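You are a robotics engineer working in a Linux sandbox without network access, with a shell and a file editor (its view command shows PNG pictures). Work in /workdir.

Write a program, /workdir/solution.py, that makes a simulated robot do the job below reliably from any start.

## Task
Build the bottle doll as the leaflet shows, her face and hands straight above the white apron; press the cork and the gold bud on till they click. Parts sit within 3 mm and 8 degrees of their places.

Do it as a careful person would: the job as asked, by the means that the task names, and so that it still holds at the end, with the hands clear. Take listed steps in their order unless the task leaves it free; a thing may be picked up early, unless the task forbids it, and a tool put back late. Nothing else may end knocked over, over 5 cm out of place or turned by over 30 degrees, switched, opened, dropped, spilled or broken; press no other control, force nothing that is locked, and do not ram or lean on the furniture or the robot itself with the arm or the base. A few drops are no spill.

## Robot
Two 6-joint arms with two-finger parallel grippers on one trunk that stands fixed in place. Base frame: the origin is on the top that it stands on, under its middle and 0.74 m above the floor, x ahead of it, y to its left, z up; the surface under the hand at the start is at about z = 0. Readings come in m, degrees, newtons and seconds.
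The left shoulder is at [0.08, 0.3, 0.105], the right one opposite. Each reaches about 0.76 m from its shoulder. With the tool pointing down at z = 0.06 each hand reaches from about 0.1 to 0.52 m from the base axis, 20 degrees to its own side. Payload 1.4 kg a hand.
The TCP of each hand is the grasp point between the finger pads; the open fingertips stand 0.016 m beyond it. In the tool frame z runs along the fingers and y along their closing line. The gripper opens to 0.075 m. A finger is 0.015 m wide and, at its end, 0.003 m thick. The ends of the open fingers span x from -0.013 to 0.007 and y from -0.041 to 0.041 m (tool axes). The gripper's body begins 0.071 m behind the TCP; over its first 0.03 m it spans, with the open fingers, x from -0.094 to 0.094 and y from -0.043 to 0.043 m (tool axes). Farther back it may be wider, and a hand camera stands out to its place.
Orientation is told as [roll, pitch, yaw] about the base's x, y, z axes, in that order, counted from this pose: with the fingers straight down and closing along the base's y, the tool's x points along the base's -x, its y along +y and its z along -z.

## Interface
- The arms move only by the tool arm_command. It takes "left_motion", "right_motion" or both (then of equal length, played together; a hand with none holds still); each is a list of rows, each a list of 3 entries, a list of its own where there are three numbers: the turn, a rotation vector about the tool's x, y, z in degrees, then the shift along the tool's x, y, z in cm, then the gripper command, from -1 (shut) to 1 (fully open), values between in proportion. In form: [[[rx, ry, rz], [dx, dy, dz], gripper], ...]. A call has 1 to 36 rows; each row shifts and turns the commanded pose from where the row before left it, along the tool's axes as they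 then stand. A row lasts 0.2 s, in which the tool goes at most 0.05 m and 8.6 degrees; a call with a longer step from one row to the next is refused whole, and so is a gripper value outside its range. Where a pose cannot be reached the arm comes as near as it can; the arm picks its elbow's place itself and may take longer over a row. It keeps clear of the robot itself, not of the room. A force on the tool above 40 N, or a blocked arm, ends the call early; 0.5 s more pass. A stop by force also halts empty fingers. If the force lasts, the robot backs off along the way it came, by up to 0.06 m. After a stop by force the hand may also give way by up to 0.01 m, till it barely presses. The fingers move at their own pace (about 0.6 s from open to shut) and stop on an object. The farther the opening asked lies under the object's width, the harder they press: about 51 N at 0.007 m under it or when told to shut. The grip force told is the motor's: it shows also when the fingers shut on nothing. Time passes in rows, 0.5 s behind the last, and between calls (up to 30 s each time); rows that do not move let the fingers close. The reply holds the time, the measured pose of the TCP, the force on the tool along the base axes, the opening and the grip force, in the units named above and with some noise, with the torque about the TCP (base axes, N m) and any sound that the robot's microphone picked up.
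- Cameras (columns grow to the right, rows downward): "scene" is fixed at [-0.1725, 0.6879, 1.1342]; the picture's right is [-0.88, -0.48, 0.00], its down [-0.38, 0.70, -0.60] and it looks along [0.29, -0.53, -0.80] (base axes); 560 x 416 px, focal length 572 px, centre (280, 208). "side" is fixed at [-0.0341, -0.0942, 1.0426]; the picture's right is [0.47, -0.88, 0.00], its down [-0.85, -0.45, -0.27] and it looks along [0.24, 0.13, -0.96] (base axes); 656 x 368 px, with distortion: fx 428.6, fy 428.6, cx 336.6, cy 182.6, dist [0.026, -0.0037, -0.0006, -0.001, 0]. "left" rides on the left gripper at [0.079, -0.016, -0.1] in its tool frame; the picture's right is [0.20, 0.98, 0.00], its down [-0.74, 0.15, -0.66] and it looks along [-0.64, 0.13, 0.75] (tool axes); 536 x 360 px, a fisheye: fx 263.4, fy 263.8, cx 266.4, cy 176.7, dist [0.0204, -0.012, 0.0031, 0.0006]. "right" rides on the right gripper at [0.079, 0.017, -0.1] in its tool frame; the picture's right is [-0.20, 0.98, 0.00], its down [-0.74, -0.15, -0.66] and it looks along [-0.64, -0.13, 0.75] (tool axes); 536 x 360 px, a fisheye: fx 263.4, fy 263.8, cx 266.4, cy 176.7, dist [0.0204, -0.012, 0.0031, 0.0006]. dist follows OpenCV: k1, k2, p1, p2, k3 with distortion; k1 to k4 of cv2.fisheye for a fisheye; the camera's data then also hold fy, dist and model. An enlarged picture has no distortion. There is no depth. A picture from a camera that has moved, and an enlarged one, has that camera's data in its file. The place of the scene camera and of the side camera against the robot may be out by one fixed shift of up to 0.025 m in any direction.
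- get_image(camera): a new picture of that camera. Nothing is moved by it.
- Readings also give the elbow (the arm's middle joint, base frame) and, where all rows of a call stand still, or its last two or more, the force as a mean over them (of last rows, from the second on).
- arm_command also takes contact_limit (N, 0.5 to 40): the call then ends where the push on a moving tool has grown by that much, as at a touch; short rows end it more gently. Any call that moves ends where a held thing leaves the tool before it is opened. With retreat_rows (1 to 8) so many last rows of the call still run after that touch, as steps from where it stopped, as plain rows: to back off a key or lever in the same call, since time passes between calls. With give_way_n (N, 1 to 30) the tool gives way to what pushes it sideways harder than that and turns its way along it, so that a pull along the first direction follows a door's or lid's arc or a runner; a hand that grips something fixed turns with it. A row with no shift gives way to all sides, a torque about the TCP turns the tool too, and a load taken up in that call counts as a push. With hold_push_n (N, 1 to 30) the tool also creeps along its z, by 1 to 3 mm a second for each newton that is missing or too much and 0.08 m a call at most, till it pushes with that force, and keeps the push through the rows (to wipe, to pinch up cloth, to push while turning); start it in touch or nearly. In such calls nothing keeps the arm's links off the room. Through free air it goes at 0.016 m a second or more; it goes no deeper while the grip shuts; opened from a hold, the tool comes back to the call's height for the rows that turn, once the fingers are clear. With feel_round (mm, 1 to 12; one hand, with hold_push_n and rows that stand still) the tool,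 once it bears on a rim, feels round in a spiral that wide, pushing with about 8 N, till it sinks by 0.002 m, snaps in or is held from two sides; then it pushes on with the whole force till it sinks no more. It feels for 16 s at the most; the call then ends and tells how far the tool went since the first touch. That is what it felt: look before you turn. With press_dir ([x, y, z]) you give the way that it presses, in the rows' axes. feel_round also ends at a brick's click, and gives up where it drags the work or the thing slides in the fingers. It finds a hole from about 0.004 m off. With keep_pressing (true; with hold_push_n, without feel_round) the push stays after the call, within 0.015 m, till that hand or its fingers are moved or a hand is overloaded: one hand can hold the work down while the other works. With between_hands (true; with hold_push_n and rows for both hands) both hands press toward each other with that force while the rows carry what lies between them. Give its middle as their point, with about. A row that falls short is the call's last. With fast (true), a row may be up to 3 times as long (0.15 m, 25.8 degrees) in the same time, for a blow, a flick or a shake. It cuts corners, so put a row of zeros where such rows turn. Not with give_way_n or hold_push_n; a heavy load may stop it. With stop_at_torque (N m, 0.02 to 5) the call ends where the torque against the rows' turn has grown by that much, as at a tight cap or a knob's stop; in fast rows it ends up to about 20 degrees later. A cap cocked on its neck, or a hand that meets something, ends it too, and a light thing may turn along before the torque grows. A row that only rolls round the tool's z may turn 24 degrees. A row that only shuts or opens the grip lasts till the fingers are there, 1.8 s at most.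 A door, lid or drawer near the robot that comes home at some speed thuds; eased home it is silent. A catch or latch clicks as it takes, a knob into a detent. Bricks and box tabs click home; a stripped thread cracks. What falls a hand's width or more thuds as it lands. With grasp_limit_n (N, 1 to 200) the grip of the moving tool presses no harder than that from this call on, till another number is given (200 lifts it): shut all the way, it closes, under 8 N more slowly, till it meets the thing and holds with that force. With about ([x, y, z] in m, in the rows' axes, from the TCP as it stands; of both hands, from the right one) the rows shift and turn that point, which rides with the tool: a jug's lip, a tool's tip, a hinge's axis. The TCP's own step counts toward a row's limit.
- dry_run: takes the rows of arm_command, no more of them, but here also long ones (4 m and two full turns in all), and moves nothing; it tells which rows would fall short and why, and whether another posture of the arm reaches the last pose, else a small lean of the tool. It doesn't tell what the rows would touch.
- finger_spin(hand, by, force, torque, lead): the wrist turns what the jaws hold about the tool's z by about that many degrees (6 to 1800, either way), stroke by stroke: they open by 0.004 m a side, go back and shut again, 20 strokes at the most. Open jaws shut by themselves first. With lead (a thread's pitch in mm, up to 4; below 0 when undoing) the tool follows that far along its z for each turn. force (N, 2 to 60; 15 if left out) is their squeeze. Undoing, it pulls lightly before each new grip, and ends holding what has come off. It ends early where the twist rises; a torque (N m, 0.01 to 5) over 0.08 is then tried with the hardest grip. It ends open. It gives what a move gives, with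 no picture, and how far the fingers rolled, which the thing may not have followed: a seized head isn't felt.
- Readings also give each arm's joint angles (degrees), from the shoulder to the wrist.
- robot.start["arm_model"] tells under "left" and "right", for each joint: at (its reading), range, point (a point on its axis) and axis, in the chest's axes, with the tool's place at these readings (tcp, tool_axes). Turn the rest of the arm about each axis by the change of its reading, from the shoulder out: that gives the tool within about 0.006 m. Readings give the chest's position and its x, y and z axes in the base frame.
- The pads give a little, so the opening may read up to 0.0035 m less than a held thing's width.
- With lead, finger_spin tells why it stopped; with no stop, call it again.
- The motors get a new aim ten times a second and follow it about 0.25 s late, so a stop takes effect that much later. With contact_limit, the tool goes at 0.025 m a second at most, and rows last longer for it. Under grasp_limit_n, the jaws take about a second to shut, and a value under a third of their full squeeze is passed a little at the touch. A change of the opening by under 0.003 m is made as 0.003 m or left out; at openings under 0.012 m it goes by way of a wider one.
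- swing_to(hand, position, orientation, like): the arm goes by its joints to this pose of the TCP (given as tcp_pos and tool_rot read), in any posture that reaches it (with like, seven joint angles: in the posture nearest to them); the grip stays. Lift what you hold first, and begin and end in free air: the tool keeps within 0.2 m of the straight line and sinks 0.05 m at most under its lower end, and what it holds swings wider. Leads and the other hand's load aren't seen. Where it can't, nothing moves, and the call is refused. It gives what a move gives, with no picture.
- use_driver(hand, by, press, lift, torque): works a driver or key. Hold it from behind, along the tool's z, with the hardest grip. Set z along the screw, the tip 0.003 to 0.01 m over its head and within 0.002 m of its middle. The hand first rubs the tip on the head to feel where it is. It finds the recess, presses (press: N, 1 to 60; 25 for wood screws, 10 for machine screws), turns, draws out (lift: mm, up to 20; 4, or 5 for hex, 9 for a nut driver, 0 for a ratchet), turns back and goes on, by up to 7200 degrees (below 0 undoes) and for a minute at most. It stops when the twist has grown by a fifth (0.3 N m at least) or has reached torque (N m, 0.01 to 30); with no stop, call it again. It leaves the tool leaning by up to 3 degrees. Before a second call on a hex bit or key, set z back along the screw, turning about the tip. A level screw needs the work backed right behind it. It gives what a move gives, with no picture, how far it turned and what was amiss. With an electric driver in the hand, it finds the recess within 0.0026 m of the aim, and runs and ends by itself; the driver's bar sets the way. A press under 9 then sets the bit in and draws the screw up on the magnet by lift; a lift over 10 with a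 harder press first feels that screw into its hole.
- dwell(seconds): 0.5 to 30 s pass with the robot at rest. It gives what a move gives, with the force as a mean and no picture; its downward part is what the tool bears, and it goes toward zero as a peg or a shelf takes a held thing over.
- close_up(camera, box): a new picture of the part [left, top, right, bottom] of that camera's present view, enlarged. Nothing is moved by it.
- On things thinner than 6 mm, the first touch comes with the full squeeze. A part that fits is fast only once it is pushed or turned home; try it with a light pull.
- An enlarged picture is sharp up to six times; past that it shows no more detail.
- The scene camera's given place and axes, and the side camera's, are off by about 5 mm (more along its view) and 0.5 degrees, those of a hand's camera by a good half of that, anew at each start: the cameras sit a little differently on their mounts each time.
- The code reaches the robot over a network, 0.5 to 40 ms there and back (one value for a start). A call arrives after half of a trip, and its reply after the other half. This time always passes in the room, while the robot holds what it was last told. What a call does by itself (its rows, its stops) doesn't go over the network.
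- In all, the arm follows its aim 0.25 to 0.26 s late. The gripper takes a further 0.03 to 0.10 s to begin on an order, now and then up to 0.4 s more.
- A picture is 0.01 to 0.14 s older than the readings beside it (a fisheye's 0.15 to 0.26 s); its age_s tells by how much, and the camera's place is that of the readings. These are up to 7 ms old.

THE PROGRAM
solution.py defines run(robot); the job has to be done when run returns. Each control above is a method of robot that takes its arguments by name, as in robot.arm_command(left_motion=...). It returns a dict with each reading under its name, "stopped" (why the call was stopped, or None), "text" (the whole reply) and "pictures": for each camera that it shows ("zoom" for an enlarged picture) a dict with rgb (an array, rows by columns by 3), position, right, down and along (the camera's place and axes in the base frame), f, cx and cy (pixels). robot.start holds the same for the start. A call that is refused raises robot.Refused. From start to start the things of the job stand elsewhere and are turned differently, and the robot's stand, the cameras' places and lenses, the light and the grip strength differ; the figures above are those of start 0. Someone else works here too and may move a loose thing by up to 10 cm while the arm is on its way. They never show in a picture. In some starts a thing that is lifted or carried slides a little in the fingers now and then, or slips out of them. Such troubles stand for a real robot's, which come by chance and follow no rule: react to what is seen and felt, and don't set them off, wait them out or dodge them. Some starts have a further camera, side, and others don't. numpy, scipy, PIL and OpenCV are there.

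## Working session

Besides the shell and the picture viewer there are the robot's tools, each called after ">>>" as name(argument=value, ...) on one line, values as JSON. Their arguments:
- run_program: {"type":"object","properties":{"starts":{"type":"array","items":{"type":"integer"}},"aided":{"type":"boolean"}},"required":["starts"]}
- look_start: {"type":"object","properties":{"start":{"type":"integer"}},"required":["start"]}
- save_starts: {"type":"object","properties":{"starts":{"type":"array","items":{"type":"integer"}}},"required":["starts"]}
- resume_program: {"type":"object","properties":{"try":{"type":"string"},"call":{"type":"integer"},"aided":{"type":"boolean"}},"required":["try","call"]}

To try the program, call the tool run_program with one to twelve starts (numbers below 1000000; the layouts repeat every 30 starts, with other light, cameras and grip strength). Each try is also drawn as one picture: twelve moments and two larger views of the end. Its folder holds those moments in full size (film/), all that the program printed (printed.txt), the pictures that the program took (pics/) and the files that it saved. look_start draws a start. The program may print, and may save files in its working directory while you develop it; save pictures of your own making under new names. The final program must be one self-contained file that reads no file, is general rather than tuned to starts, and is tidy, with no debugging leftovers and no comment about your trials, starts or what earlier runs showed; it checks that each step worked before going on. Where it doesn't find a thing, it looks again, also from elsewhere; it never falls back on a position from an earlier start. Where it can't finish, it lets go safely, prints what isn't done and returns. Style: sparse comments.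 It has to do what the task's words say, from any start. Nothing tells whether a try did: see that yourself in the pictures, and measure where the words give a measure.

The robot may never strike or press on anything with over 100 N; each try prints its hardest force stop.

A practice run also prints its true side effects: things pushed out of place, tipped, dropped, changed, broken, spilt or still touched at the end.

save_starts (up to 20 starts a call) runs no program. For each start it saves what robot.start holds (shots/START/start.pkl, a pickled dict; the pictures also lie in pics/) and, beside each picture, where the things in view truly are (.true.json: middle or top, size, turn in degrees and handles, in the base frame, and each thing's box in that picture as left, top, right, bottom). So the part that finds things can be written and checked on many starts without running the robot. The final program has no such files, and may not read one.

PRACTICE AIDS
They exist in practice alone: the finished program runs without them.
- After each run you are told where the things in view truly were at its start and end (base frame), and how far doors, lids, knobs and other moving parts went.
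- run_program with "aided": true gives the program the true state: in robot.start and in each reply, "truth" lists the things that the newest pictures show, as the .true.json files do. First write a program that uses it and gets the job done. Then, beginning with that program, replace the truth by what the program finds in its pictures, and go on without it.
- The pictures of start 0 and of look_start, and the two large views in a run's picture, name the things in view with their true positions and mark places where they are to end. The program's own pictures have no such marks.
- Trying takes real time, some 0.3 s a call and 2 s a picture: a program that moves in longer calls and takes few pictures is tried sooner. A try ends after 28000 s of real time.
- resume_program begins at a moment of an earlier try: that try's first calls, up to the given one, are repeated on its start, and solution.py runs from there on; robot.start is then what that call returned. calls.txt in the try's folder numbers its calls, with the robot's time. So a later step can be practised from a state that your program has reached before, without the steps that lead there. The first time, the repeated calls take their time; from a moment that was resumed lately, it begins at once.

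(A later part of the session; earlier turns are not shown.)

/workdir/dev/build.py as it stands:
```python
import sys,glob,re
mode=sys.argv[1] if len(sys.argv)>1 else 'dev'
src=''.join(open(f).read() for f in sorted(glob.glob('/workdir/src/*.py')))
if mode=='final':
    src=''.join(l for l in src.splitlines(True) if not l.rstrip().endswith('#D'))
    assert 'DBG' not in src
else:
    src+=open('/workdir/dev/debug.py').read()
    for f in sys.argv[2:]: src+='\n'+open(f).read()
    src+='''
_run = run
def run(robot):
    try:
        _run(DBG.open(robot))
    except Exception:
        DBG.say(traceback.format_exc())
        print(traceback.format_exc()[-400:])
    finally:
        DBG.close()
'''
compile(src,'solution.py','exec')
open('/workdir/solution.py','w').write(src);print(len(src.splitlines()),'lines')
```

>>> run_program(starts=[339,340,341,342,343,344,345,346,347,348], aided=true)

```text
start 339: the program ran to its end; ended at 833 s after 587 calls; force stops 0; side effects: none; picture: runs/028_start339/film.png
truly, at the start (base frame, m): dress bottle middle [0.402, -0.155, 0.065], turned -19.0 degrees; yarn sash middle [0.286, 0.158, 0.023], turned 102.0 degrees; bodice middle [0.32, 0.076, 0.032], turned -53.0 degrees; pearl necklace middle [0.379, 0.177, 0.023], turned 102.0 degrees; doll head middle [0.437, -0.458, 0.036], turned -151.0 degrees; yarn pad middle [0.345, -0.419, 0.022], turned 171.0 degrees; large water pot middle [0.276, -0.261, 0.019], turned -173.0 degrees; small water pot middle [0.224, -0.389, 0.029], turned -8.0 degrees; long-stemmed cork middle [0.432, 0.097, 0.066], turned 102.0 degrees; gold bud middle [0.324, -0.374, 0.029], turned 100.0 degrees; bead board middle [0.329, -0.373, 0.014], turned -80.0 degrees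; bodice board middle [0.359, 0.127, 0.009], turned -78.0 degrees; yellow t-shirt middle [0.583, 0.469, 0.032], its own corners (two of the hem, then the upper outer ends) [[0.504, 0.465, 0.001], [0.576, 0.473, 0.001], [0.632, 0.371, 0.001], [0.528, 0.546, 0.001]], the middle of its top edge [0.667, 0.446, 0.005], 21% lying open; doll leaflet middle [0.633, -0.154, 0.133], turned -85.0 degrees
truly, at the end (base frame, m): dress bottle middle [0.298, -0.069, 0.065], turned -50.0 degrees; yarn sash middle [0.299, -0.069, 0.085], turned 76.0 degrees; bodice middle [0.296, -0.072, 0.105], turned -51.0 degrees; pearl necklace middle [0.299, -0.07, 0.123], turned 69.0 degrees; doll head middle [0.303, -0.065, 0.154], turned -52.0 degrees; yarn pad middle [0.298, -0.069, 0.176], turned -100.0 degrees; large water pot middle [0.299, -0.069, 0.194], turned 150.0 degrees; small water pot middle [0.299, -0.07, 0.219], turned 115.0 degrees; long-stemmed cork middle [0.299, -0.069, 0.178], turned 48.0 degrees; gold bud middle [0.299, -0.07, 0.242], turned 161.0 degrees; bead board middle [0.329, -0.373, 0.014], turned -80.0 degrees; bodice board middle [0.359, 0.127, 0.009], turned -78.0 degrees; yellow t-shirt middle [0.583, 0.469, 0.032], its own corners (two of the hem, then the upper outer ends) [[0.504, 0.465, 0.001], [0.576, 0.473, 0.001], [0.632, 0.371, 0.001], [0.528, 0.546, 0.001]], the middle of its top edge [0.667, 0.446, 0.005], 21% lying open; doll leaflet middle [0.633, -0.154, 0.133], turned -85.0 degrees
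The cork has clicked home.
The bud has clicked home.
The doll is built.

start 340: the program ran to its end; ended at 826 s after 570 calls; force stops 0; side effects: none; picture: runs/028_start340/film.png
truly, at the start (base frame, m): dress bottle middle [0.471, 0.019, 0.065], turned -69.0 degrees; yarn sash middle [0.34, 0.253, 0.023], turned 91.0 degrees; bodice middle [0.357, 0.166, 0.032], turned -64.0 degrees; pearl necklace middle [0.435, 0.254, 0.023], turned 91.0 degrees; doll head middle [0.274, -0.37, 0.036], turned 9.0 degrees; yarn pad middle [0.226, -0.305, 0.022], turned 44.0 degrees; large water pot middle [0.328, -0.231, 0.032], turned 179.0 degrees; small water pot middle [0.369, -0.323, 0.029], turned -128.0 degrees; long-stemmed cork middle [0.471, 0.164, 0.066], turned 91.0 degrees; gold bud middle [0.331, -0.3, 0.029], turned 67.0 degrees; bead board middle [0.335, -0.302, 0.014], turned -113.0 degrees; bodice board middle [0.405, 0.209, 0.009], turned -89.0 degrees; yellow t-shirt middle [0.583, 0.519, 0.032], its own corners (two of the hem, then the upper outer ends) [[0.504, 0.515, 0.001], [0.576, 0.523, 0.001], [0.632, 0.421, 0.001], [0.528, 0.596, 0.001]], the middle of its top edge [0.667, 0.496, 0.005], 21% lying open; doll leaflet middle [0.659, -0.061, 0.133], turned -88.0 degrees
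truly, at the end (base frame, m): dress bottle middle [0.305, 0.001, 0.065], turned -50.0 degrees; yarn sash middle [0.306, 0.001, 0.085], turned 55.0 degrees; bodice middle [0.302, -0.001, 0.105], turned -50.0 degrees; pearl necklace middle [0.306, 0.001, 0.123], turned 47.0 degrees; doll head middle [0.311, 0.005, 0.154], turned -51.0 degrees; yarn pad middle [0.306, 0.001, 0.176], turned 157.0 degrees; large water pot middle [0.306, 0.002, 0.194], turned -114.0 degrees; small water pot middle [0.306, 0.001, 0.219], turned -77.0 degrees; long-stemmed cork middle [0.306, 0.001, 0.178], turned 9.0 degrees; gold bud middle [0.306, 0.001, 0.242], turned 120.0 degrees; bead board middle [0.335, -0.302, 0.014], turned -113.0 degrees; bodice board middle [0.405, 0.209, 0.009], turned -89.0 degrees; yellow t-shirt middle [0.583, 0.519, 0.032], its own corners (two of the hem, then the upper outer ends) [[0.504, 0.515, 0.001], [0.576, 0.523, 0.001], [0.632, 0.421, 0.001], [0.528, 0.596, 0.001]], the middle of its top edge [0.667, 0.496, 0.005], 21% lying open
The cork has clicked home.
The bud has clicked home.
The doll is built.

start 341: the program ran to its end; ended at 875 s after 620 calls; force stops 0; side effects: none; picture: runs/028_start341/film.png
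truly, at the start (base frame, m): dress bottle middle [0.432, 0.006, 0.065], turned -72.0 degrees; yarn sash middle [0.334, 0.308, 0.023], turned 85.0 degrees; bodice middle [0.343, 0.22, 0.032], turned -70.0 degrees; pearl necklace middle [0.429, 0.3, 0.023], turned 85.0 degrees; doll head middle [0.381, -0.228, 0.036], turned 42.0 degrees; yarn pad middle [0.383, -0.323, 0.022], turned -65.0 degrees; large water pot middle [0.218, -0.179, 0.032], turned -36.0 degrees; small water pot middle [0.25, -0.35, 0.029], turned 31.0 degrees; long-stemmed cork middle [0.456, 0.207, 0.066], turned 85.0 degrees; gold bud middle [0.267, -0.288, 0.029], turned 69.0 degrees; bodice board middle [0.395, 0.258, 0.009], turned -95.0 degrees; bead board middle [0.272, -0.29, 0.014], turned -111.0 degrees; doll leaflet middle [0.642, -0.119, 0.133], turned -92.0 degrees; yellow t-shirt middle [0.583, 0.569, 0.032], its own corners (two of the hem, then the upper outer ends) [[0.504, 0.565, 0.001], [0.576, 0.573, 0.001], [0.632, 0.471, 0.001], [0.528, 0.646, 0.001]], the middle of its top edge [0.667, 0.546, 0.005], 21% lying open
truly, at the end (base frame, m): dress bottle middle [0.306, 0.001, 0.065], turned -51.0 degrees; yarn sash middle [0.305, 0.001, 0.085], turned 34.0 degrees; bodice middle [0.302, -0.002, 0.105], turned -49.0 degrees; pearl necklace middle [0.305, 0.001, 0.123], turned 33.0 degrees; doll head middle [0.311, 0.005, 0.154], turned -50.0 degrees; yarn pad middle [0.305, 0.001, 0.176], turned -1.0 degrees; large water pot middle [0.305, 0.001, 0.194], turned -59.0 degrees; small water pot middle [0.305, 0.002, 0.219], turned 51.0 degrees; long-stemmed cork middle [0.305, 0.001, 0.178], turned -7.0 degrees; gold bud middle [0.305, 0.002, 0.242], turned 75.0 degrees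; bead board middle [0.272, -0.29, 0.014], turned -111.0 degrees; bodice board middle [0.395, 0.258, 0.009], turned -95.0 degrees; yellow t-shirt middle [0.583, 0.569, 0.032], its own corners (two of the hem, then the upper outer ends) [[0.504, 0.565, 0.001], [0.576, 0.573, 0.001], [0.632, 0.471, 0.001], [0.528, 0.646, 0.001]], the middle of its top edge [0.667, 0.546, 0.005], 21% lying open; doll leaflet middle [0.642, -0.119, 0.133], turned -92.0 degrees
Setback: the cork sticks.
The cork has clicked home.
The bud has clicked home.
The doll is built.

start 342: the program ran to its end; ended at 864 s after 595 calls; force stops 0; side effects: none; picture: runs/028_start342/film.png
truly, at the start (base frame, m): dress bottle middle [0.385, 0.005, 0.065], turned 11.0 degrees; yarn sash middle [0.278, 0.327, 0.023], turned 100.0 degrees; bodice middle [0.309, 0.244, 0.032], turned -55.0 degrees; pearl necklace middle [0.372, 0.343, 0.023], turned 100.0 degrees; doll head middle [0.305, -0.188, 0.036], turned -116.0 degrees; yarn pad middle [0.227, -0.195, 0.022], turned 71.0 degrees; large water pot middle [0.348, -0.354, 0.032], turned -133.0 degrees; small water pot middle [0.348, -0.088, 0.011], turned 39.0 degrees; long-stemmed cork middle [0.422, 0.261, 0.066], turned 100.0 degrees; gold bud middle [0.311, -0.265, 0.029], turned 111.0 degrees; bodice board middle [0.35, 0.294, 0.009], turned -80.0 degrees; bead board middle [0.315, -0.264, 0.014], turned -69.0 degrees; doll leaflet middle [0.602, 0.05, 0.133], turned -90.0 degrees; yellow t-shirt middle [0.533, 0.619, 0.032], its own corners (two of the hem, then the upper outer ends) [[0.454, 0.615, 0.001], [0.526, 0.623, 0.001], [0.582, 0.521, 0.001], [0.478, 0.696, 0.001]], the middle of its top edge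 [0.617, 0.596, 0.005], 21% lying open
truly, at the end (base frame, m): dress bottle middle [0.308, 0.001, 0.065], turned -49.0 degrees; yarn sash middle [0.308, 0.001, 0.085], turned 8.0 degrees; bodice middle [0.306, -0.002, 0.105], turned -48.0 degrees; pearl necklace middle [0.309, 0.001, 0.123], turned 47.0 degrees; doll head middle [0.314, 0.006, 0.154], turned -51.0 degrees; yarn pad middle [0.309, 0.001, 0.176], turned 40.0 degrees; large water pot middle [0.309, 0.001, 0.194], turned -67.0 degrees; small water pot middle [0.309, 0.001, 0.219], turned 58.0 degrees; long-stemmed cork middle [0.309, 0.001, 0.178], turned 100.0 degrees; gold bud middle [0.309, 0.001, 0.242], turned 149.0 degrees; bodice board middle [0.35, 0.294, 0.009], turned -80.0 degrees; bead board middle [0.315, -0.263, 0.014], turned -69.0 degrees; yellow t-shirt middle [0.533, 0.619, 0.032], its own corners (two of the hem, then the upper outer ends) [[0.454, 0.615, 0.001], [0.526, 0.623, 0.001], [0.582, 0.521, 0.001], [0.478, 0.696, 0.001]], the middle of its top edge [0.617, 0.596, 0.005], 21% lying open
Setback: the bottle isn't as it was.
Setback: the cork sticks.
The cork has clicked home.
The bud has clicked home.
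The doll is built.

start 343: the program ran to its end; ended at 845 s after 598 calls; force stops 0; side effects: none; picture: runs/028_start343/film.png
truly, at the start (base frame, m): dress bottle middle [0.374, 0.097, 0.065], turned 92.0 degrees; yarn sash middle [0.251, 0.307, 0.023], turned 108.0 degrees; bodice middle [0.293, 0.23, 0.032], turned -47.0 degrees; pearl necklace middle [0.341, 0.337, 0.023], turned 108.0 degrees; doll head middle [0.246, -0.287, 0.036], turned -7.0 degrees; yarn pad middle [0.356, -0.253, 0.022], turned 25.0 degrees; large water pot middle [0.408, -0.125, 0.02], turned 168.0 degrees; small water pot middle [0.414, -0.237, 0.029], turned 166.0 degrees; long-stemmed cork middle [0.402, 0.262, 0.066], turned 108.0 degrees; gold bud middle [0.303, -0.235, 0.029], turned 116.0 degrees; bodice board middle [0.327, 0.285, 0.009], turned -72.0 degrees; bead board middle [0.308, -0.233, 0.014], turned -64.0 degrees; doll leaflet middle [0.6, -0.032, 0.133], turned -86.0 degrees; yellow t-shirt middle [0.533, 0.619, 0.032], its own corners (two of the hem, then the upper outer ends) [[0.454, 0.615, 0.001], [0.526, 0.623, 0.001], [0.582, 0.521, 0.001], [0.478, 0.696, 0.001]], the middle of its top edge [0.617, 0.596, 0.005], 21% lying open
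truly, at the end (base frame, m): dress bottle middle [0.307, 0.001, 0.065], turned -49.0 degrees; yarn sash middle [0.308, 0.001, 0.085], turned -33.0 degrees; bodice middle [0.304, -0.002, 0.105], turned -48.0 degrees; pearl necklace middle [0.307, 0.001, 0.123], turned 48.0 degrees; doll head middle [0.312, 0.006, 0.154], turned -48.0 degrees; yarn pad middle [0.308, 0.001, 0.176], turned 60.0 degrees; large water pot middle [0.308, 0.001, 0.194], turned 156.0 degrees; small water pot middle [0.308, 0.001, 0.219], turned -159.0 degrees; long-stemmed cork middle [0.308, 0.001, 0.178], turned 116.0 degrees; gold bud middle [0.308, 0.001, 0.242], turned -146.0 degrees; bodice board middle [0.327, 0.285, 0.009], turned -72.0 degrees; bead board middle [0.308, -0.233, 0.014], turned -64.0 degrees; yellow t-shirt middle [0.533, 0.619, 0.032], its own corners (two of the hem, then the upper outer ends) [[0.454, 0.615, 0.001], [0.526, 0.623, 0.001], [0.582, 0.521, 0.001], [0.478, 0.696, 0.001]], the middle of its top edge [0.617, 0.596, 0.005], 21% lying open
Setback: the sash sticks.
The cork has clicked home.
The bud has clicked home.
The doll is built.

start 344: the program ran to its end; ended at 863 s after 574 calls; force stops 0; side effects: none; picture: runs/028_start344/film.png
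truly, at the start (base frame, m): dress bottle middle [0.311, 0.071, 0.065], turned 132.0 degrees; yarn sash middle [0.305, 0.387, 0.023], turned 101.0 degrees; bodice middle [0.337, 0.304, 0.032], turned -54.0 degrees; pearl necklace middle [0.398, 0.405, 0.023], turned 101.0 degrees; doll head middle [0.5, -0.095, 0.036], turned -4.0 degrees; yarn pad middle [0.472, -0.2, 0.022], turned 58.0 degrees; large water pot middle [0.478, -0.267, 0.032], turned 125.0 degrees; small water pot middle [0.373, -0.144, 0.029], turned -6.0 degrees; long-stemmed cork middle [0.45, 0.323, 0.066], turned 101.0 degrees; gold bud middle [0.39, -0.182, 0.029], turned 84.0 degrees; bodice board middle [0.377, 0.355, 0.009], turned -79.0 degrees; bead board middle [0.395, -0.182, 0.014], turned -96.0 degrees; doll leaflet middle [0.654, 0.069, 0.133], turned -94.0 degrees; yellow t-shirt middle [0.583, 0.669, 0.032], its own corners (two of the hem, then the upper outer ends) [[0.504, 0.665, 0.001], [0.576, 0.673, 0.001], [0.632, 0.571, 0.001], [0.528, 0.746, 0.001]], the middle of its top edge [0.667, 0.646, 0.005], 21% lying open
truly, at the end (base frame, m): dress bottle middle [0.299, 0.01, 0.065], turned -43.0 degrees; yarn sash middle [0.299, 0.01, 0.085], turned 36.0 degrees; bodice middle [0.296, 0.007, 0.105], turned -42.0 degrees; pearl necklace middle [0.299, 0.011, 0.123], turned 30.0 degrees; doll head middle [0.304, 0.015, 0.154], turned -42.0 degrees; yarn pad middle [0.299, 0.01, 0.176], turned 96.0 degrees; large water pot middle [0.299, 0.011, 0.194], turned 179.0 degrees; small water pot middle [0.299, 0.01, 0.219], turned 17.0 degrees; long-stemmed cork middle [0.299, 0.01, 0.178], turned -6.0 degrees; gold bud middle [0.299, 0.01, 0.242], turned 76.0 degrees; bodice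 board middle [0.377, 0.355, 0.009], turned -79.0 degrees; bead board middle [0.395, -0.182, 0.014], turned -96.0 degrees; yellow t-shirt middle [0.583, 0.669, 0.032], its own corners (two of the hem, then the upper outer ends) [[0.504, 0.665, 0.001], [0.576, 0.673, 0.001], [0.632, 0.571, 0.001], [0.528, 0.746, 0.001]], the middle of its top edge [0.667, 0.646, 0.005], 21% lying open
The cork has clicked home.
Setback: the bud isn't as it was.
The bud has clicked home.
The doll is built.

start 345: the program ran to its end; ended at 868 s after 612 calls; force stops 0; side effects: none; picture: runs/028_start345/film.png
truly, at the start (base frame, m): dress bottle middle [0.309, 0.097, 0.065], turned -14.0 degrees; yarn sash middle [0.327, 0.345, 0.023], turned 76.0 degrees; bodice middle [0.322, 0.257, 0.032], turned -79.0 degrees; pearl necklace middle [0.419, 0.322, 0.023], turned 76.0 degrees; doll head middle [0.261, -0.31, 0.036], turned -32.0 degrees; yarn pad middle [0.34, -0.325, 0.022], turned 171.0 degrees; large water pot middle [0.419, -0.236, 0.032], turned -42.0 degrees; small water pot middle [0.288, -0.13, 0.015], turned 152.0 degrees; long-stemmed cork middle [0.431, 0.227, 0.066], turned 76.0 degrees; gold bud middle [0.325, -0.24, 0.029], turned 103.0 degrees; bodice board middle [0.379, 0.286, 0.009], turned -104.0 degrees; bead board middle [0.33, -0.239, 0.014], turned -77.0 degrees; doll leaflet middle [0.638, 0.1, 0.133], turned -90.0 degrees; yellow t-shirt middle [0.583, 0.619, 0.032], its own corners (two of the hem, then the upper outer ends) [[0.504, 0.615, 0.001], [0.576, 0.623, 0.001], [0.632, 0.521, 0.001], [0.528, 0.696, 0.001]], the middle of its top edge [0.667, 0.596, 0.005], 21% lying open
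truly, at the end (base frame, m): dress bottle middle [0.311, 0.003, 0.065], turned -48.0 degrees; yarn sash middle [0.311, 0.003, 0.085], turned 12.0 degrees; bodice middle [0.308, 0.0, 0.105], turned -48.0 degrees; pearl necklace middle [0.311, 0.002, 0.123], turned 17.0 degrees; doll head middle [0.316, 0.007, 0.154], turned -47.0 degrees; yarn pad middle [0.311, 0.002, 0.176], turned -155.0 degrees; large water pot middle [0.31, 0.002, 0.194], turned -7.0 degrees; small water pot middle [0.31, 0.003, 0.219], turned -81.0 degrees; long-stemmed cork middle [0.311, 0.003, 0.178], turned 10.0 degrees; gold bud middle [0.311, 0.002, 0.242], turned 123.0 degrees; bodice board middle [0.379, 0.286, 0.009], turned -104.0 degrees; bead board middle [0.33, -0.239, 0.014], turned -77.0 degrees; yellow t-shirt middle [0.583, 0.619, 0.032], its own corners (two of the hem, then the upper outer ends) [[0.504, 0.615, 0.001], [0.576, 0.623, 0.001], [0.632, 0.521, 0.001], [0.528, 0.696, 0.001]], the middle of its top edge [0.667, 0.596, 0.005], 21% lying open
Setback: the cork sticks.
The cork has clicked home.
Setback: the small pot can't be gripped.
Setback: the small pot isn't as it was.
The bud has clicked home.
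The doll is built.

start 346: the program ran to its end; ended at 963 s after 636 calls; force stops 0; side effects: none; picture: runs/028_start346/film.png
truly, at the start (base frame, m): dress bottle middle [0.335, 0.096, 0.065], turned 169.0 degrees; yarn sash middle [0.322, 0.364, 0.023], turned 97.0 degrees; bodice middle [0.348, 0.28, 0.032], turned -58.0 degrees; pearl necklace middle [0.416, 0.376, 0.023], turned 97.0 degrees; doll head middle [0.29, -0.207, 0.036], turned 34.0 degrees; yarn pad middle [0.29, -0.32, 0.013], turned 179.0 degrees; large water pot middle [0.391, -0.241, 0.032], turned -165.0 degrees; small water pot middle [0.261, -0.092, 0.014], turned -173.0 degrees; long-stemmed cork middle [0.462, 0.29, 0.066], turned 97.0 degrees; gold bud middle [0.336, -0.191, 0.029], turned 107.0 degrees; bodice board middle [0.392, 0.327, 0.009], turned -83.0 degrees; bead board middle [0.341, -0.189, 0.014], turned -73.0 degrees; doll leaflet middle [0.653, 0.161, 0.133], turned -89.0 degrees; yellow t-shirt middle [0.583, 0.669, 0.032], its own corners (two of the hem, then the upper outer ends) [[0.504, 0.665, 0.001], [0.576, 0.673, 0.001], [0.632, 0.571, 0.001], [0.528, 0.746, 0.001]], the middle of its top edge [0.667, 0.646, 0.005], 21% lying open
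truly, at the end (base frame, m): dress bottle middle [0.307, -0.002, 0.065], turned -58.0 degrees; yarn sash middle [0.307, -0.002, 0.085], turned 32.0 degrees; bodice middle [0.303, -0.004, 0.105], turned -57.0 degrees; pearl necklace middle [0.306, -0.003, 0.123], turned 32.0 degrees; doll head middle [0.312, 0.001, 0.154], turned -59.0 degrees; yarn pad middle [0.306, -0.002, 0.176], turned -66.0 degrees; large water pot middle [0.307, -0.002, 0.194], turned -129.0 degrees; small water pot middle [0.307, -0.002, 0.219], turned 147.0 degrees; long-stemmed cork middle [0.307, -0.002, 0.178], turned 10.0 degrees; gold bud middle [0.307, -0.002, 0.242], turned 172.0 degrees; bodice board middle [0.392, 0.328, 0.009], turned -83.0 degrees; bead board middle [0.341, -0.189, 0.014], turned -73.0 degrees; doll leaflet middle [0.653, 0.161, 0.133], turned -89.0 degrees; yellow t-shirt middle [0.583, 0.669, 0.032], its own corners (two of the hem, then the upper outer ends) [[0.504, 0.665, 0.001], [0.576, 0.673, 0.001], [0.632, 0.571, 0.001], [0.528, 0.746, 0.001]], the middle of its top edge [0.667, 0.646, 0.005], 21% lying open
Setback: the bodice isn't as it was.
Setback: the bodice isn't as it was.
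The cork has clicked home.
The bud has clicked home.
The doll is built.

start 347: the program ran to its end; ended at 839 s after 573 calls; force stops 0; side effects: none; picture: runs/028_start347/film.png
truly, at the start (base frame, m): dress bottle middle [0.444, 0.036, 0.065], turned 0.0 degrees; yarn sash middle [0.305, 0.379, 0.023], turned 103.0 degrees; bodice middle [0.34, 0.298, 0.032], turned -52.0 degrees; pearl necklace middle [0.398, 0.4, 0.023], turned 103.0 degrees; doll head middle [0.167, -0.14, 0.036], turned 20.0 degrees; yarn pad middle [0.233, -0.212, 0.022], turned 111.0 degrees; large water pot middle [0.34, -0.281, 0.032], turned 162.0 degrees; small water pot middle [0.405, -0.063, 0.014], turned 10.0 degrees; long-stemmed cork middle [0.452, 0.32, 0.066], turned 103.0 degrees; gold bud middle [0.268, -0.151, 0.029], turned 71.0 degrees; bodice board middle [0.378, 0.35, 0.009], turned -77.0 degrees; bead board middle [0.273, -0.153, 0.014], turned -109.0 degrees; doll leaflet middle [0.645, 0.091, 0.133], turned -87.0 degrees; yellow t-shirt middle [0.583, 0.669, 0.032], its own corners (two of the hem, then the upper outer ends) [[0.504, 0.665, 0.001], [0.576, 0.673, 0.001], [0.632, 0.571, 0.001], [0.528, 0.746, 0.001]], the middle of its top edge [0.667, 0.646, 0.005], 21% lying open
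truly, at the end (base frame, m): dress bottle middle [0.298, 0.03, 0.065], turned -50.0 degrees; yarn sash middle [0.298, 0.03, 0.085], turned 40.0 degrees; bodice middle [0.295, 0.028, 0.105], turned -50.0 degrees; pearl necklace middle [0.298, 0.031, 0.123], turned 33.0 degrees; doll head middle [0.303, 0.034, 0.154], turned -49.0 degrees; yarn pad middle [0.298, 0.03, 0.176], turned 90.0 degrees; large water pot middle [0.298, 0.03, 0.194], turned 164.0 degrees; small water pot middle [0.298, 0.03, 0.219], turned -31.0 degrees; long-stemmed cork middle [0.298, 0.03, 0.178], turned 56.0 degrees; gold bud middle [0.298, 0.031, 0.242], turned 65.0 degrees; bodice board middle [0.378, 0.35, 0.009], turned -77.0 degrees; bead board middle [0.273, -0.153, 0.014], turned -109.0 degrees; yellow t-shirt middle [0.583, 0.669, 0.032], its own corners (two of the hem, then the upper outer ends) [[0.504, 0.665, 0.001], [0.576, 0.673, 0.001], [0.632, 0.571, 0.001], [0.528, 0.746, 0.001]], the middle of its top edge [0.667, 0.646, 0.005], 21% lying open
The cork has clicked home.
Setback: the fingers don't get round the large pot.
The bud has clicked home.
The doll is built.

start 348: the program ran to its end; ended at 839 s after 584 calls; force stops 0; side effects: none; picture: runs/028_start348/film.png
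truly, at the start (base frame, m): dress bottle middle [0.424, 0.04, 0.065], turned 15.0 degrees; yarn sash middle [0.318, 0.29, 0.023], turned 96.0 degrees; bodice middle [0.343, 0.205, 0.032], turned -59.0 degrees; pearl necklace middle [0.413, 0.299, 0.023], turned 96.0 degrees; doll head middle [0.372, -0.168, 0.036], turned 2.0 degrees; yarn pad middle [0.287, -0.135, 0.022], turned -46.0 degrees; large water pot middle [0.257, -0.318, 0.032], turned -68.0 degrees; small water pot middle [0.356, -0.312, 0.029], turned -72.0 degrees; long-stemmed cork middle [0.456, 0.213, 0.066], turned 96.0 degrees; gold bud middle [0.289, -0.239, 0.029], turned 117.0 degrees; bodice board middle [0.387, 0.252, 0.009], turned -84.0 degrees; bead board middle [0.293, -0.237, 0.014], turned -63.0 degrees; yellow t-shirt middle [0.583, 0.569, 0.032], its own corners (two of the hem, then the upper outer ends) [[0.504, 0.565, 0.001], [0.576, 0.573, 0.001], [0.632, 0.471, 0.001], [0.528, 0.646, 0.001]], the middle of its top edge [0.667, 0.546, 0.005], 21% lying open; doll leaflet middle [0.649, 0.058, 0.133], turned -85.0 degrees
truly, at the end (base frame, m): dress bottle middle [0.31, 0.0, 0.065], turned -49.0 degrees; yarn sash middle [0.31, 0.001, 0.085], turned 47.0 degrees; bodice middle [0.307, -0.003, 0.105], turned -49.0 degrees; pearl necklace middle [0.311, 0.001, 0.123], turned 45.0 degrees; doll head middle [0.316, 0.005, 0.154], turned -49.0 degrees; yarn pad middle [0.311, 0.0, 0.176], turned -49.0 degrees; large water pot middle [0.311, 0.0, 0.194], turned 29.0 degrees; small water pot middle [0.311, 0.0, 0.219], turned -21.0 degrees; long-stemmed cork middle [0.31, 0.0, 0.178], turned 12.0 degrees; gold bud middle [0.311, 0.0, 0.242], turned -177.0 degrees; bodice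 board middle [0.387, 0.252, 0.009], turned -84.0 degrees; bead board middle [0.293, -0.237, 0.014], turned -63.0 degrees; yellow t-shirt middle [0.583, 0.569, 0.032], its own corners (two of the hem, then the upper outer ends) [[0.504, 0.565, 0.001], [0.576, 0.573, 0.001], [0.632, 0.471, 0.001], [0.528, 0.646, 0.001]], the middle of its top edge [0.667, 0.546, 0.005], 21% lying open
Setback: the bottle isn't as it was.
The cork has clicked home.
The bud has clicked home.
The doll is built.
```

```bash
cd /workdir; python3 dev/build.py final; cp solution.py /tmp/solution_final_029a.py; cp /tmp/solution_final_026.py solution.py; for b in 021 023 024 025 026 027 028; do echo $b $(cat runs/${b}_*/printed.txt | grep -c "cork sticks") $(cat runs/${b}_*/notes.txt 2>/dev/null | grep -c "cork sticks") $(ls -d runs/${b}_* | wc -l); done; grep -h "aligned cork" -A3 runs/02[378]_*/fine.txt | grep -v "see p" | awk '/aligned/{printf "\n%s",$0; next} /lower/{printf " L%s %s %s %s", $6,$7,$8,$9}' | sed 's/aligned cork watched True//; s/dyaw [^ ]*//; s/^\[[^]]*\]//' | cut -c1-190
```

```text
2668 lines
021 0 0 12
023 0 0 12
024 0 0 12
025 0 0 12
026 0 0 12
027 2 2 6
028 3 3 10

  [  0.9   0.1 144.8] lag [-2.5 -0.4  1.1] off[ 3.3  1.1 -0.1] tilt 0.2/0 | off[ 3.   1.  -0.1] tilt 0.1/0  L-0.1 [0.1 0.5] lag L2.5 [0.1 0.5] lag
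  [  0.1  -0.2 146. ] lag [-0.  -1.7  1.3] off[ 3.2 -0.4  0.1] tilt 0.2/0 | off[ 3.8 -0.3 -0.1] tilt 0.2/0  L-0.2 [-0.2 0.4] lag L0.8 [ 0.3 -0. L1.3 [ 0.4 -0.3]
  [  0.6  -0.1 145.2] lag [-0.2  1.   0.3] off[ 3.2 -1.4 -0.7] tilt 0.3/1 | off[ 2.2 -1.8 -0. ] tilt 0.2/0  L0.1 [-0. -0.5] lag L1.7 [ 0.3 -0.3] L1.7 [ 0.3 -0.4]
  [  0.2   0.2 145.4] lag [0.7 1.  0.9] off[ 4.8 -3.  -0.4] tilt 0.3/1 | off[ 3.  -1.3  0.1] tilt 0.1/0  L-0.3 [1. 0.6] lag L2.2 [1.1 0.4] lag L1.6 [0.1 0.9] lag
  [ -0.1   0.3 145.1] lag [ 0.1 -2.5 -2. ] off[ 1.8 -0.2 -0.8] tilt 0.3/1 | off[ 2.  -0.1 -0.1] tilt 0.2/0  L0.9 [0. 0.9] lag L0.8 [-0.3 0.2] lag L1.0 [-0.1 0.2] lag
  [  0.4   0.  145.1] lag [-0.8  0.1  3.8] off[ 2.   1.3 -0.8] tilt 0.1/1 | off[ 1.5  1.7 -0.1] tilt 0.1/0  L2.7 [0.2 0.1] lag L1.2 [-0.1 0.2] lag L1.3 [-0.2 0.2] lag
  [  0.4   0.2 144.8] lag [0.8 1.9 2.9] off[ 2.4  0.5 -0.2] tilt 0.4/1 | off[ 2.1  1.4 -0.2] tilt 0.3/0  L0.6 [-0. -1.6] lag L1.5 [-0.4 -0.1] lag
  [ -0.2  -0.1 144.7] lag [0.  0.5 2.2] off[ 3.9 -1.7 -0.1] tilt 0.4/0 | off[ 3.  -0.4 -0. ] tilt 0.1/0  L1.7 [-0.2 0.1] lag L1.8 [0.2 0.1] lag
  [  0.1  -0.1 146. ] lag [0.1 0.7 1. ] off[1.3 0.  0.1] tilt 0.3/1 | off[ 1.7  0.9 -0. ] tilt 0.1/0  L1.3 [-0.2 -0. ] L0.9 [-0.2 0.2] lag L1.1 [-0.1 0.4] lag
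  [  0.3   0.1 146. ] lag [ 0.2 -0.3  0.1] off[1.1 0.9 0.1] tilt 0.2/1 | off[ 0.5  1.1 -0. ] tilt 0.1/0  L-0.1 [-0.7 -0. ] L0.3 [0.2 0.1] lag L1.2 [0.1 0.1] lag
  [ -0.2   0.2 145.4] lag [-1.  -1.8 -1.8] off[-0.  -0.9  0.5] tilt 0.3/1 | off[ 1.1  0.2 -0.1] tilt 0.2/0  L-1.0 [ 0.3 -0.3] L1.5 [ 0.5 -0. L1.2 [0.7 0.1] lag
  [ -0.3   0.2 146.2] lag [ 1.6 -1.9  1. ] off[ 0.6  1.8 -0.6] tilt 0.5/1 | off[ 1.8  2.9 -0. ] tilt 0.2/0  L1.0 [0.5 0.1] lag L1.9 [ 0.6 -0. L2.5 [-0.4 0.1] lag
  [  0.3  -0.5 144.8] lag [0.9 0.2 2.6] off[ 1.7  0.7 -0.1] tilt 0.2/1 | off[ 1.6  0.9 -0.1] tilt 0.3/0  L0.3 [0.1 0. ] L1.8 [ 0.3 -0.2]
  [  0.5  -0.1 145.5] lag [-0.3 -1.3 -2.2] off[ 3.1  0.8 -0.4] tilt 0.3/0 | off[ 3.9  1.3 -0.2] tilt 0.2/0  L-1.5 [1. 0.2] lag L1.1 [ 0.7 -0.5] L1.6 [ 0.7 -0.3]
  [ -0.2  -0.2 145.2] lag [2.  1.3 0.4] off[ 1.3 -0.9 -0.7] tilt 0.1/1 | off[ 1.2  0.9 -0.1] tilt 0.1/0  L0.6 [-2.1 1.1] lag L3.2 [-2.2 0.9] lag L3.4 [-1.7 1. ]
  [ -0.4   0.1 145.8] lag [0.9 1.7 0.5] off[ 2.2  0.4 -0.1] tilt 0.3/1 | off[ 1.   1.2 -0.1] tilt 0.1/0  L2.0 [-0.7 0.2] lag L0.9 [-0.5 0. ] L1.1 [0. 0.] lag
  [ -0.6  -0.1 145.9] lag [-0.1 -0.6  2.5] off[ 2.8 -0.4  0. ] tilt 0.4/1 | off[ 1.8  0.5 -0.1] tilt 0.2/0  L2.6 [0.6 0.8] lag L0.2 [0.6 0.3] lag L1.0 [0.3 0.1] lag
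  [ -0.1   0.7 144.8] lag [-0.7  0.1  0.2] off[ 0.7 -1.7 -0.1] tilt 0.2/1 | off[ 1.3 -0.2 -0.1] tilt 0.2/0  L1.4 [-1.6 0.6] lag L3.6 [-1.6 0.5] lag
  [ -0.   -0.3 144.4] lag [-1.3  1.2  2.1] off[ 1.  -0.8 -0.5] tilt 0.1/1 | off[ 1.5  0.2 -0.1] tilt 0.2/0  L0.3 [-1.3 -0.5] lag L1.4 [-0.6 -0.1] lag
  [  0.1   0.1 145. ] lag [-0.8 -0.4  2. ] off[ 2.7 -0.4  0.2] tilt 0.3/1 | off[ 2.  1. -0.] tilt 0.2/0  L2.5 [0.3 0.3] lag L1.2 [0.2 0.3] lag
  [  1.2   0.5 145.4] lag [-1.4 -0.6  0.4] off[ 1.4 -0.5 -0.4] tilt 0.1/1 | off[ 2.3 -0.2 -0. ] tilt 0.2/0  L-0.9 [0.7 0.5] lag L2.2 [0.8 0.2] lag L1.0 [-0. -0.3] lag
  [  0.4   0.3 145.6] lag [-1.  -1.8  0.7] off[ 4.3 -2.1 -0.3] tilt 0.3/1 | off[ 5.1 -1.3 -0.2] tilt 0.3/0  L-0.1 [0.1 0.1] lag L1.1 [ 0.4 -0.2] L1.4 [ 0.2 -0.1]
  [  0.6   0.3 145.4] lag [1.2 0.8 3.4] off[ 2.8 -1.   0.5] tilt 0.2/1 | off[ 1.4 -0.2 -0.2] tilt 0.2/0  L2.6 [-1.2 -0.8] lag L3.2 [-1.6 0.6] lag L3.4 [-1.5 0.5] lag
  [ -0.4  -0.1 144.7] lag [-1.1 -2.5  2.9] off[ 1.9 -0.9 -0.3] tilt 0.1/1 | off[ 1.8 -0.1 -0.1] tilt 0.1/0  L2.7 [-0.9 1.5] lag L1.3 [ 0.4 -0.
  [  0.2  -0.2 145.3] lag [0.7 0.6 0.7] off[ 1.1 -0.6 -0.6] tilt 0.2/1 | off[ 1.6  0.3 -0.1] tilt 0.1/0  L0.6 [-1. 0.4] lag L2.9 [-0.8 1.3] lag L2.9 [-0.6 1.4] lag
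  [  0.3   0.3 144.7] lag [-0.1  2.   2.4] off[ 1.9 -0.1 -0.2] tilt 0.3/1 | off[ 1.3  0.2 -0.1] tilt 0.1/0  L0.2 [ 0.1 -0.3] L1.8 [ 0.1 -0.
  [ -1.    0.2 145. ] lag [-0.4  0.2  0.9] off[ 2.8 -1.1  0. ] tilt 0.1/1 | off[ 3.2 -0.4 -0.1] tilt 0.2/0  L0.5 [-0.4 0.2] lag L3.0 [-0.1 0.2] lag
  [  0.1   0.  145.3] lag [-0.2  1.1  2.2] off[ 3.3 -0.5  0.4] tilt 0.2/1 | off[ 3.4  0.4 -0.1] tilt 0.0/0  L2.1 [0.4 0.6] lag L1.7 [-0.4 -0.3] lag L1.4 [-0.1 -0.3] lag
  [  0.7  -1.  146. ] lag [-0.   1.   0.6] off[ 1.5 -2.  -0.8] tilt 0.2/1 | off[ 1.7 -1.1 -0.1] tilt 0.1/0  L0.9 [-0.4 0.1] lag L1.9 [-1.7 1.1] lag L3.0 [-1. 0.5] lag
  [ -1.1   0.9 146.5] lag [-2.   0.2 -1.2] off[ 0.7 -1.9 -0.4] tilt 0.4/1 | off[ 0.7 -0.9 -0.1] tilt 0.1/0  L-0.3 [-0.8 0.2] lag L-0.0 [ 0.1 -0.2] L1.3 [ 0.4 -0.1]
  [  0.1   0.4 145.8] lag [-1.7  0.   0.7] off[ 2.2  0.7 -0.1] tilt 0.5/1 | off[ 2.8  1.2 -0.1] tilt 0.2/0  L2.8 [1.1 0.6] lag L0.5 [ 1. -0.] L0.9 [0.7 0. ]
  [ -0.2  -0.4 144.9] lag [2.1 0.3 3.7] off[3.4 1.2 0.1] tilt 0.1/1 | off[ 2.8  1.7 -0.1] tilt 0.2/0  L0.9 [-1. 0.9] lag L3.2 [-0.6 0.8] lag
  [ -0.6   0.1 145.3] lag [-1.5  0.7 -1.4] off[ 0.9  1.3 -0.7] tilt 0.2/1 | off[ 1.5  2.2 -0.1] tilt 0.1/0  L0.5 [-0.6 0.1] lag L1.1 [-0.2 -0.4] lag L0.9 [ 0.1 -0.4]
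```

```bash
cd /workdir; for x in "346:the bodice isn" "345:small pot can" "347:get round" "344:the bud isn"; do s=${x%%:*}; k=${x#*:}; echo == $s; n=$(grep -n "SETBACK.*$k" runs/028_start$s/fine.txt | head -1 | cut -d: -f1); sed -n "$((n-6)),$((n+12))p" runs/028_start$s/fine.txt | cut -c1-170; done
```

```text
== 346
[130 244s c78] sits sash [ 0.2 -0.1  0.3 -0. ] off[ 3.8  2.5 -0.2] tilt 0.3/0 | off[ 3.8  1.6 -0.1] tilt 0.1/0 dyaw 0.3
[130 244s c78] DONE sash
[130 244s c80] plan bodice left 1.17
[134 254s c81]    see p41 l bodice sc 0.01 n 284 pt 0.19 su -1.0 UNSEEN d 0.4 0.1 off[-50.6 -13.5   0. ] tilt 0.0/0 dyaw 4.8
[135 254s c86] identify bodice [(0.44, 0.33, 0), (0.44, 0.33, 0), (0.43, 0.3, 1), (0.37, 0.25, 3), (0.33, 0.22, 4), (0.32, 0.23, 6)]
[135 254s c86]    see p42 l bodice sc 0.33 n 513 pt 0.71 su -2.0 d 0.0 0.0 off[2.8 0.7 0.5] tilt 0.2/0 dyaw 31.9
[136 260s c86] SETBACK the bodice isn't as it was
[136 260s c87] plan bodice left 1.45
[138 264s c88]    see p43 l bodice sc 0.31 n 241 pt 0.66 su 1.3 d 1.3 0.8 off[2.8 1.2 0.1] tilt 0.0/0 dyaw 31.3
[139 264s c93] identify bodice [(0.58, 0.46, 0), (0.58, 0.46, 0), (0.58, 0.46, 0), (0.58, 0.46, 0), (0.57, 0.45, 0), (0.57, 0.46, 0)]
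[139 264s c93]    see p44 l bodice sc 0.46 n 633 pt 0.81 su -2.0 d 0.0 0.0 off[ 0.3  3.3 -0.7] tilt 0.2/0 dyaw -0.3
[140 271s c93] SETBACK the bodice isn't as it was
[140 271s c94] plan bodice left 1.73
[143 278s c95]    see p45 l bodice sc 0.53 n 245 pt 0.77 su 1.2 d 2.2 0.2 off[ 0.9  3.1 -0.2] tilt 0.0/0 dyaw -0.3
[145 281s c96]    see p46 l bodice sc 0.50 n 243 pt 0.76 su 1.5 d 0.9 0.2 off[ 1.1  3.2 -0.2] tilt 0.0/0 dyaw -0.4
[150 287s c96] grasp bodice left open 47 off[ 1.1  3.2 -0.2] tilt 0.0/0 dyaw -0.4 miss [-0.3  0.1  0.7] lag [-0.4 -0.1  0.8] lean 22
[151 288s c96] gap 37.5
[154 291s c97]    see p47 l bodice sc 0.48 n 231 pt 0.77 su 0.2 d 0.2 0.2 off[ 0.8  2.5 -0.6] tilt 0.4/0 dyaw 0.4
[154 291s c97] held bodice [ 0.4 -0.2 -0.5 -0.2 -0.1  0.2] off[ 0.8  2.5 -0.6] tilt 0.4/0 dyaw 0.4
== 345
[473 679s c156]    see p129 r cork sc 0.51 n 257 pt 0.83 su 1.5 d 1.3 0.8 off[ 1.  -1.2  0.4] tilt 0.8/1
[474 679s c157]    see p130 r large pot sc 0.57 n 278 pt 0.76 su 0.7 d 0.9 0.4 off[ 1.1 -1.2 -0.3] tilt 0.8/1
[474 679s c157] sits large pot [1.  0.8 1.1 0. ] off[ 1.1 -1.2 -0.3] tilt 0.8/1 | off[ 0.5 -0.8 -0.1] tilt 0.3/0 dyaw 1.2
[474 679s c157] DONE large pot
[474 679s c157] plan small pot right None
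[474 679s c159] plan small pot left None
[474 679s c160] SETBACK the small pot can't be gripped
[474 679s c161] plan small pot right None
[477 694s c166]    see p131 r small pot sc 0.59 n 265 pt 0.88 su 0.6 d 1.7 0.4 off[-3.3 -1.6  1.7] tilt 60.0/59
[479 697s c166]    see p132 r small pot sc 0.60 n 261 pt 0.89 su 1.4 d 0.9 0.3 off[-3.2 -1.5  1.6] tilt 59.8/59
[480 699s c166] grasp small pot right open 39 off[-3.2 -1.5  1.6] tilt 59.8/59 miss [ 0.3  0.2 -0.2] lag [ 2.5 -1.7 -0.8] lean 17
[481 700s c166] gap 29.0
[484 704s c167]    see p133 r small pot sc 0.52 n 233 pt 0.86 su 1.1 d 1.5 1.3 off[-2.4 -0.5  1.2] tilt 61.4/61
[484 704s c167] held small pot [ 0.7 -1.2  0.1  1.2 -0.4 -0.1] off[-2.4 -0.5  1.2] tilt 61.4/61
[487 711s c168]    see p134 r small pot sc 0.51 n 234 pt 0.86 su 0.4 d 0.3 0.4 off[-1.8 -3.6  2.3] tilt 14.9/15
[496 723s c169]    see p135 r small pot sc 0.55 n 245 pt 0.87 su 2.8 d 2.7 15.5 off[-2.1 -4.7  4.1] tilt 1.0/0
[496 723s c169] SETBACK the small pot isn't as it was
[496 723s c170] plan small pot right 1.1
[500 730s c171]    see p136 r small pot sc 0.57 n 340 pt 0.85 su 2.7 d 5.2 0.8 off[-1.9 -3.2  0.9] tilt 0.6/0
== 347
[383 590s c147] sits pad [ 0.6  0.8  1.9 -0. ] off[ 2.1  1.7 -0.3] tilt 2.0/1 | off[ 3.   2.2 -0.1] tilt 0.3/0 dyaw 1.3
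[383 590s c147] DONE pad
[383 590s c148] plan large pot right 0.75
[386 598s c149]    see p111 r large pot sc 0.53 n 339 pt 0.68 su 1.4 d 2.6 0.4 off[0.1 0.4 1.2] tilt 0.1/0
[388 601s c149]    see p112 r large pot sc 0.39 n 327 pt 0.66 su 0.4 d 0.3 0.2 off[0.2 0.3 1.1] tilt 0.2/0
[391 605s c149] grasp large pot right open 63 off[0.2 0.3 1.1] tilt 0.2/0 miss [-3.   1.8  0.3] lag [-5.2 -2.  -6.7] lean 45
[392 608s c149] SETBACK the fingers don't get round the large pot
[392 608s c150] plan large pot right 0.98
[395 614s c151]    see p113 r large pot sc 0.53 n 343 pt 0.69 su 1.0 d 1.3 0.3 off[0.3 0.  1.1] tilt 0.2/0
[397 616s c151]    see p114 r large pot sc 0.55 n 340 pt 0.69 su 0.6 d 0.3 0.2 off[0.3 0.1 1.1] tilt 0.2/0
[398 618s c151] grasp large pot right open 63 off[0.3 0.1 1.1] tilt 0.2/0 miss [-0.4  0.6  0.3] lag [-0.3  0.2 -1.5] lean 45
[399 620s c151] gap 40.2
[402 623s c152]    see p115 r large pot sc 0.52 n 305 pt 0.57 su 2.0 d 2.6 0.7 off[ 0.4 -0.4  1.1] tilt 0.4/0
[402 623s c152] held large pot [-0.3  0.1 -0.7  0.9 -0.2 -0.7] off[ 0.4 -0.4  1.1] tilt 0.4/0
[404 626s c153]    see p116 l cork sc 0.58 n 310 pt 0.86 su 1.7 d 1.4 0.6 off[ 2.7  2.1 -0.6] tilt 1.4/1
[407 633s c154]    see p117 r large pot sc 0.50 n 302 pt 0.65 su 1.4 d 1.8 1.1 off[ 1.9  0.3 -0.9] tilt 1.1/1
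[407 633s c154]    see p117 r cork sc 0.80 n 123 pt 0.92 su 0.7 d 0.5 0.2 off[ 2.7  2.  -0.6] tilt 1.4/1
[407 633s c154]    see p117 r pad sc 0.61 n 211 pt 0.84 su 0.8 d 1.0 0.2 off[ 1.9  2.  -0.2] tilt 2.0/1
[408 633s c155]    see p118 l large pot sc 0.56 n 44 pt 0.70 su 1.0 d 1.1 0.5 off[ 2.1  0.8 -1.1] tilt 1.2/1
== 344
[472 717s c173] sits small pot [0.6 0.4 0.5 0. ] off[ 3.  -0.1 -0.6] tilt 0.4/0 | off[ 3.  -0.5  0. ] tilt 0.1/0 dyaw 0.7
[472 717s c173] DONE small pot
[472 717s c173] plan bud right 2.99
[475 723s c174]    see p138 r bud sc 0.02 n 118 pt 0.41 su -1.0 UNSEEN d 0.7 0.0 off[72.3 -3.5  0. ] tilt 0.0/0
[476 723s c174] identify bud [(-1.64, 0.0, 0), (-1.7, 0.0, 30), (-1.71, 0.0, 35), (-1.74, 0.0, 40), (-1.75, 0.0, 47), (-1.81, 0.0, 51)]
[476 723s c174]    see p139 r bud sc 0.00 n 0 pt 0.00 su -2.0 UNSEEN d 0.0 0.0 
[477 725s c174] SETBACK the bud isn't as it was
[496 758s c176] board left board 0.5495453
[496 758s c176] board right board 0.46754768
[496 758s c176]    see p147 l left board sc 0.74 n 330 pt 0.89 su 0.7 d 0.8 0.2 off[ 0.2  0.1 -0. ] tilt 0.0/0 dyaw 0.4
[496 758s c177]    see p147 l left board sc 0.71 n 242 pt 0.85 su 0.8 d 1.1 0.3 off[ 0.   0.3 -0. ] tilt 0.0/0 dyaw 0.4
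[496 758s c177]    see p147 l left board sc 0.77 n 143 pt 0.93 su 1.5 d 1.8 0.3 off[-0.2  0.6 -0. ] tilt 0.0/0 dyaw 0.5
[496 758s c177]    see p147 l left board sc 0.76 n 144 pt 0.91 su 0.7 d 0.2 0.2 off[-0.2  0.6 -0. ] tilt 0.0/0 dyaw 0.5
[496 758s c177]    see p147 r right board sc 0.69 n 260 pt 0.82 su 0.9 d 1.3 0.2 off[ 1.2 -1.4 -0. ] tilt 0.0/0 dyaw 0.3
[496 758s c177]    see p147 r right board sc 0.69 n 231 pt 0.83 su 0.8 d 0.7 0.3 off[ 1.2 -1.3 -0. ] tilt 0.0/0 dyaw 0.3
[496 758s c177]    see p147 r right board sc 0.68 n 164 pt 0.82 su 0.7 d 1.1 0.1 off[ 1.2 -1.4 -0. ] tilt 0.0/0 dyaw 0.2
[496 758s c178]    see p147 l left board sc 0.74 n 330 pt 0.89 su 0.7 d 0.8 0.2 off[-0.2  0.4 -0. ] tilt 0.0/0 dyaw 0.5
[496 758s c178]    see p147 l left board sc 0.71 n 242 pt 0.85 su 0.5 d 0.6 0.2 off[-0.3  0.5 -0. ] tilt 0.0/0 dyaw 0.4
[496 758s c178]    see p147 l left board sc 0.78 n 143 pt 0.93 su 1.2 d 1.4 0.3 off[-0.4  0.7 -0. ] tilt 0.0/0 dyaw 0.5
```

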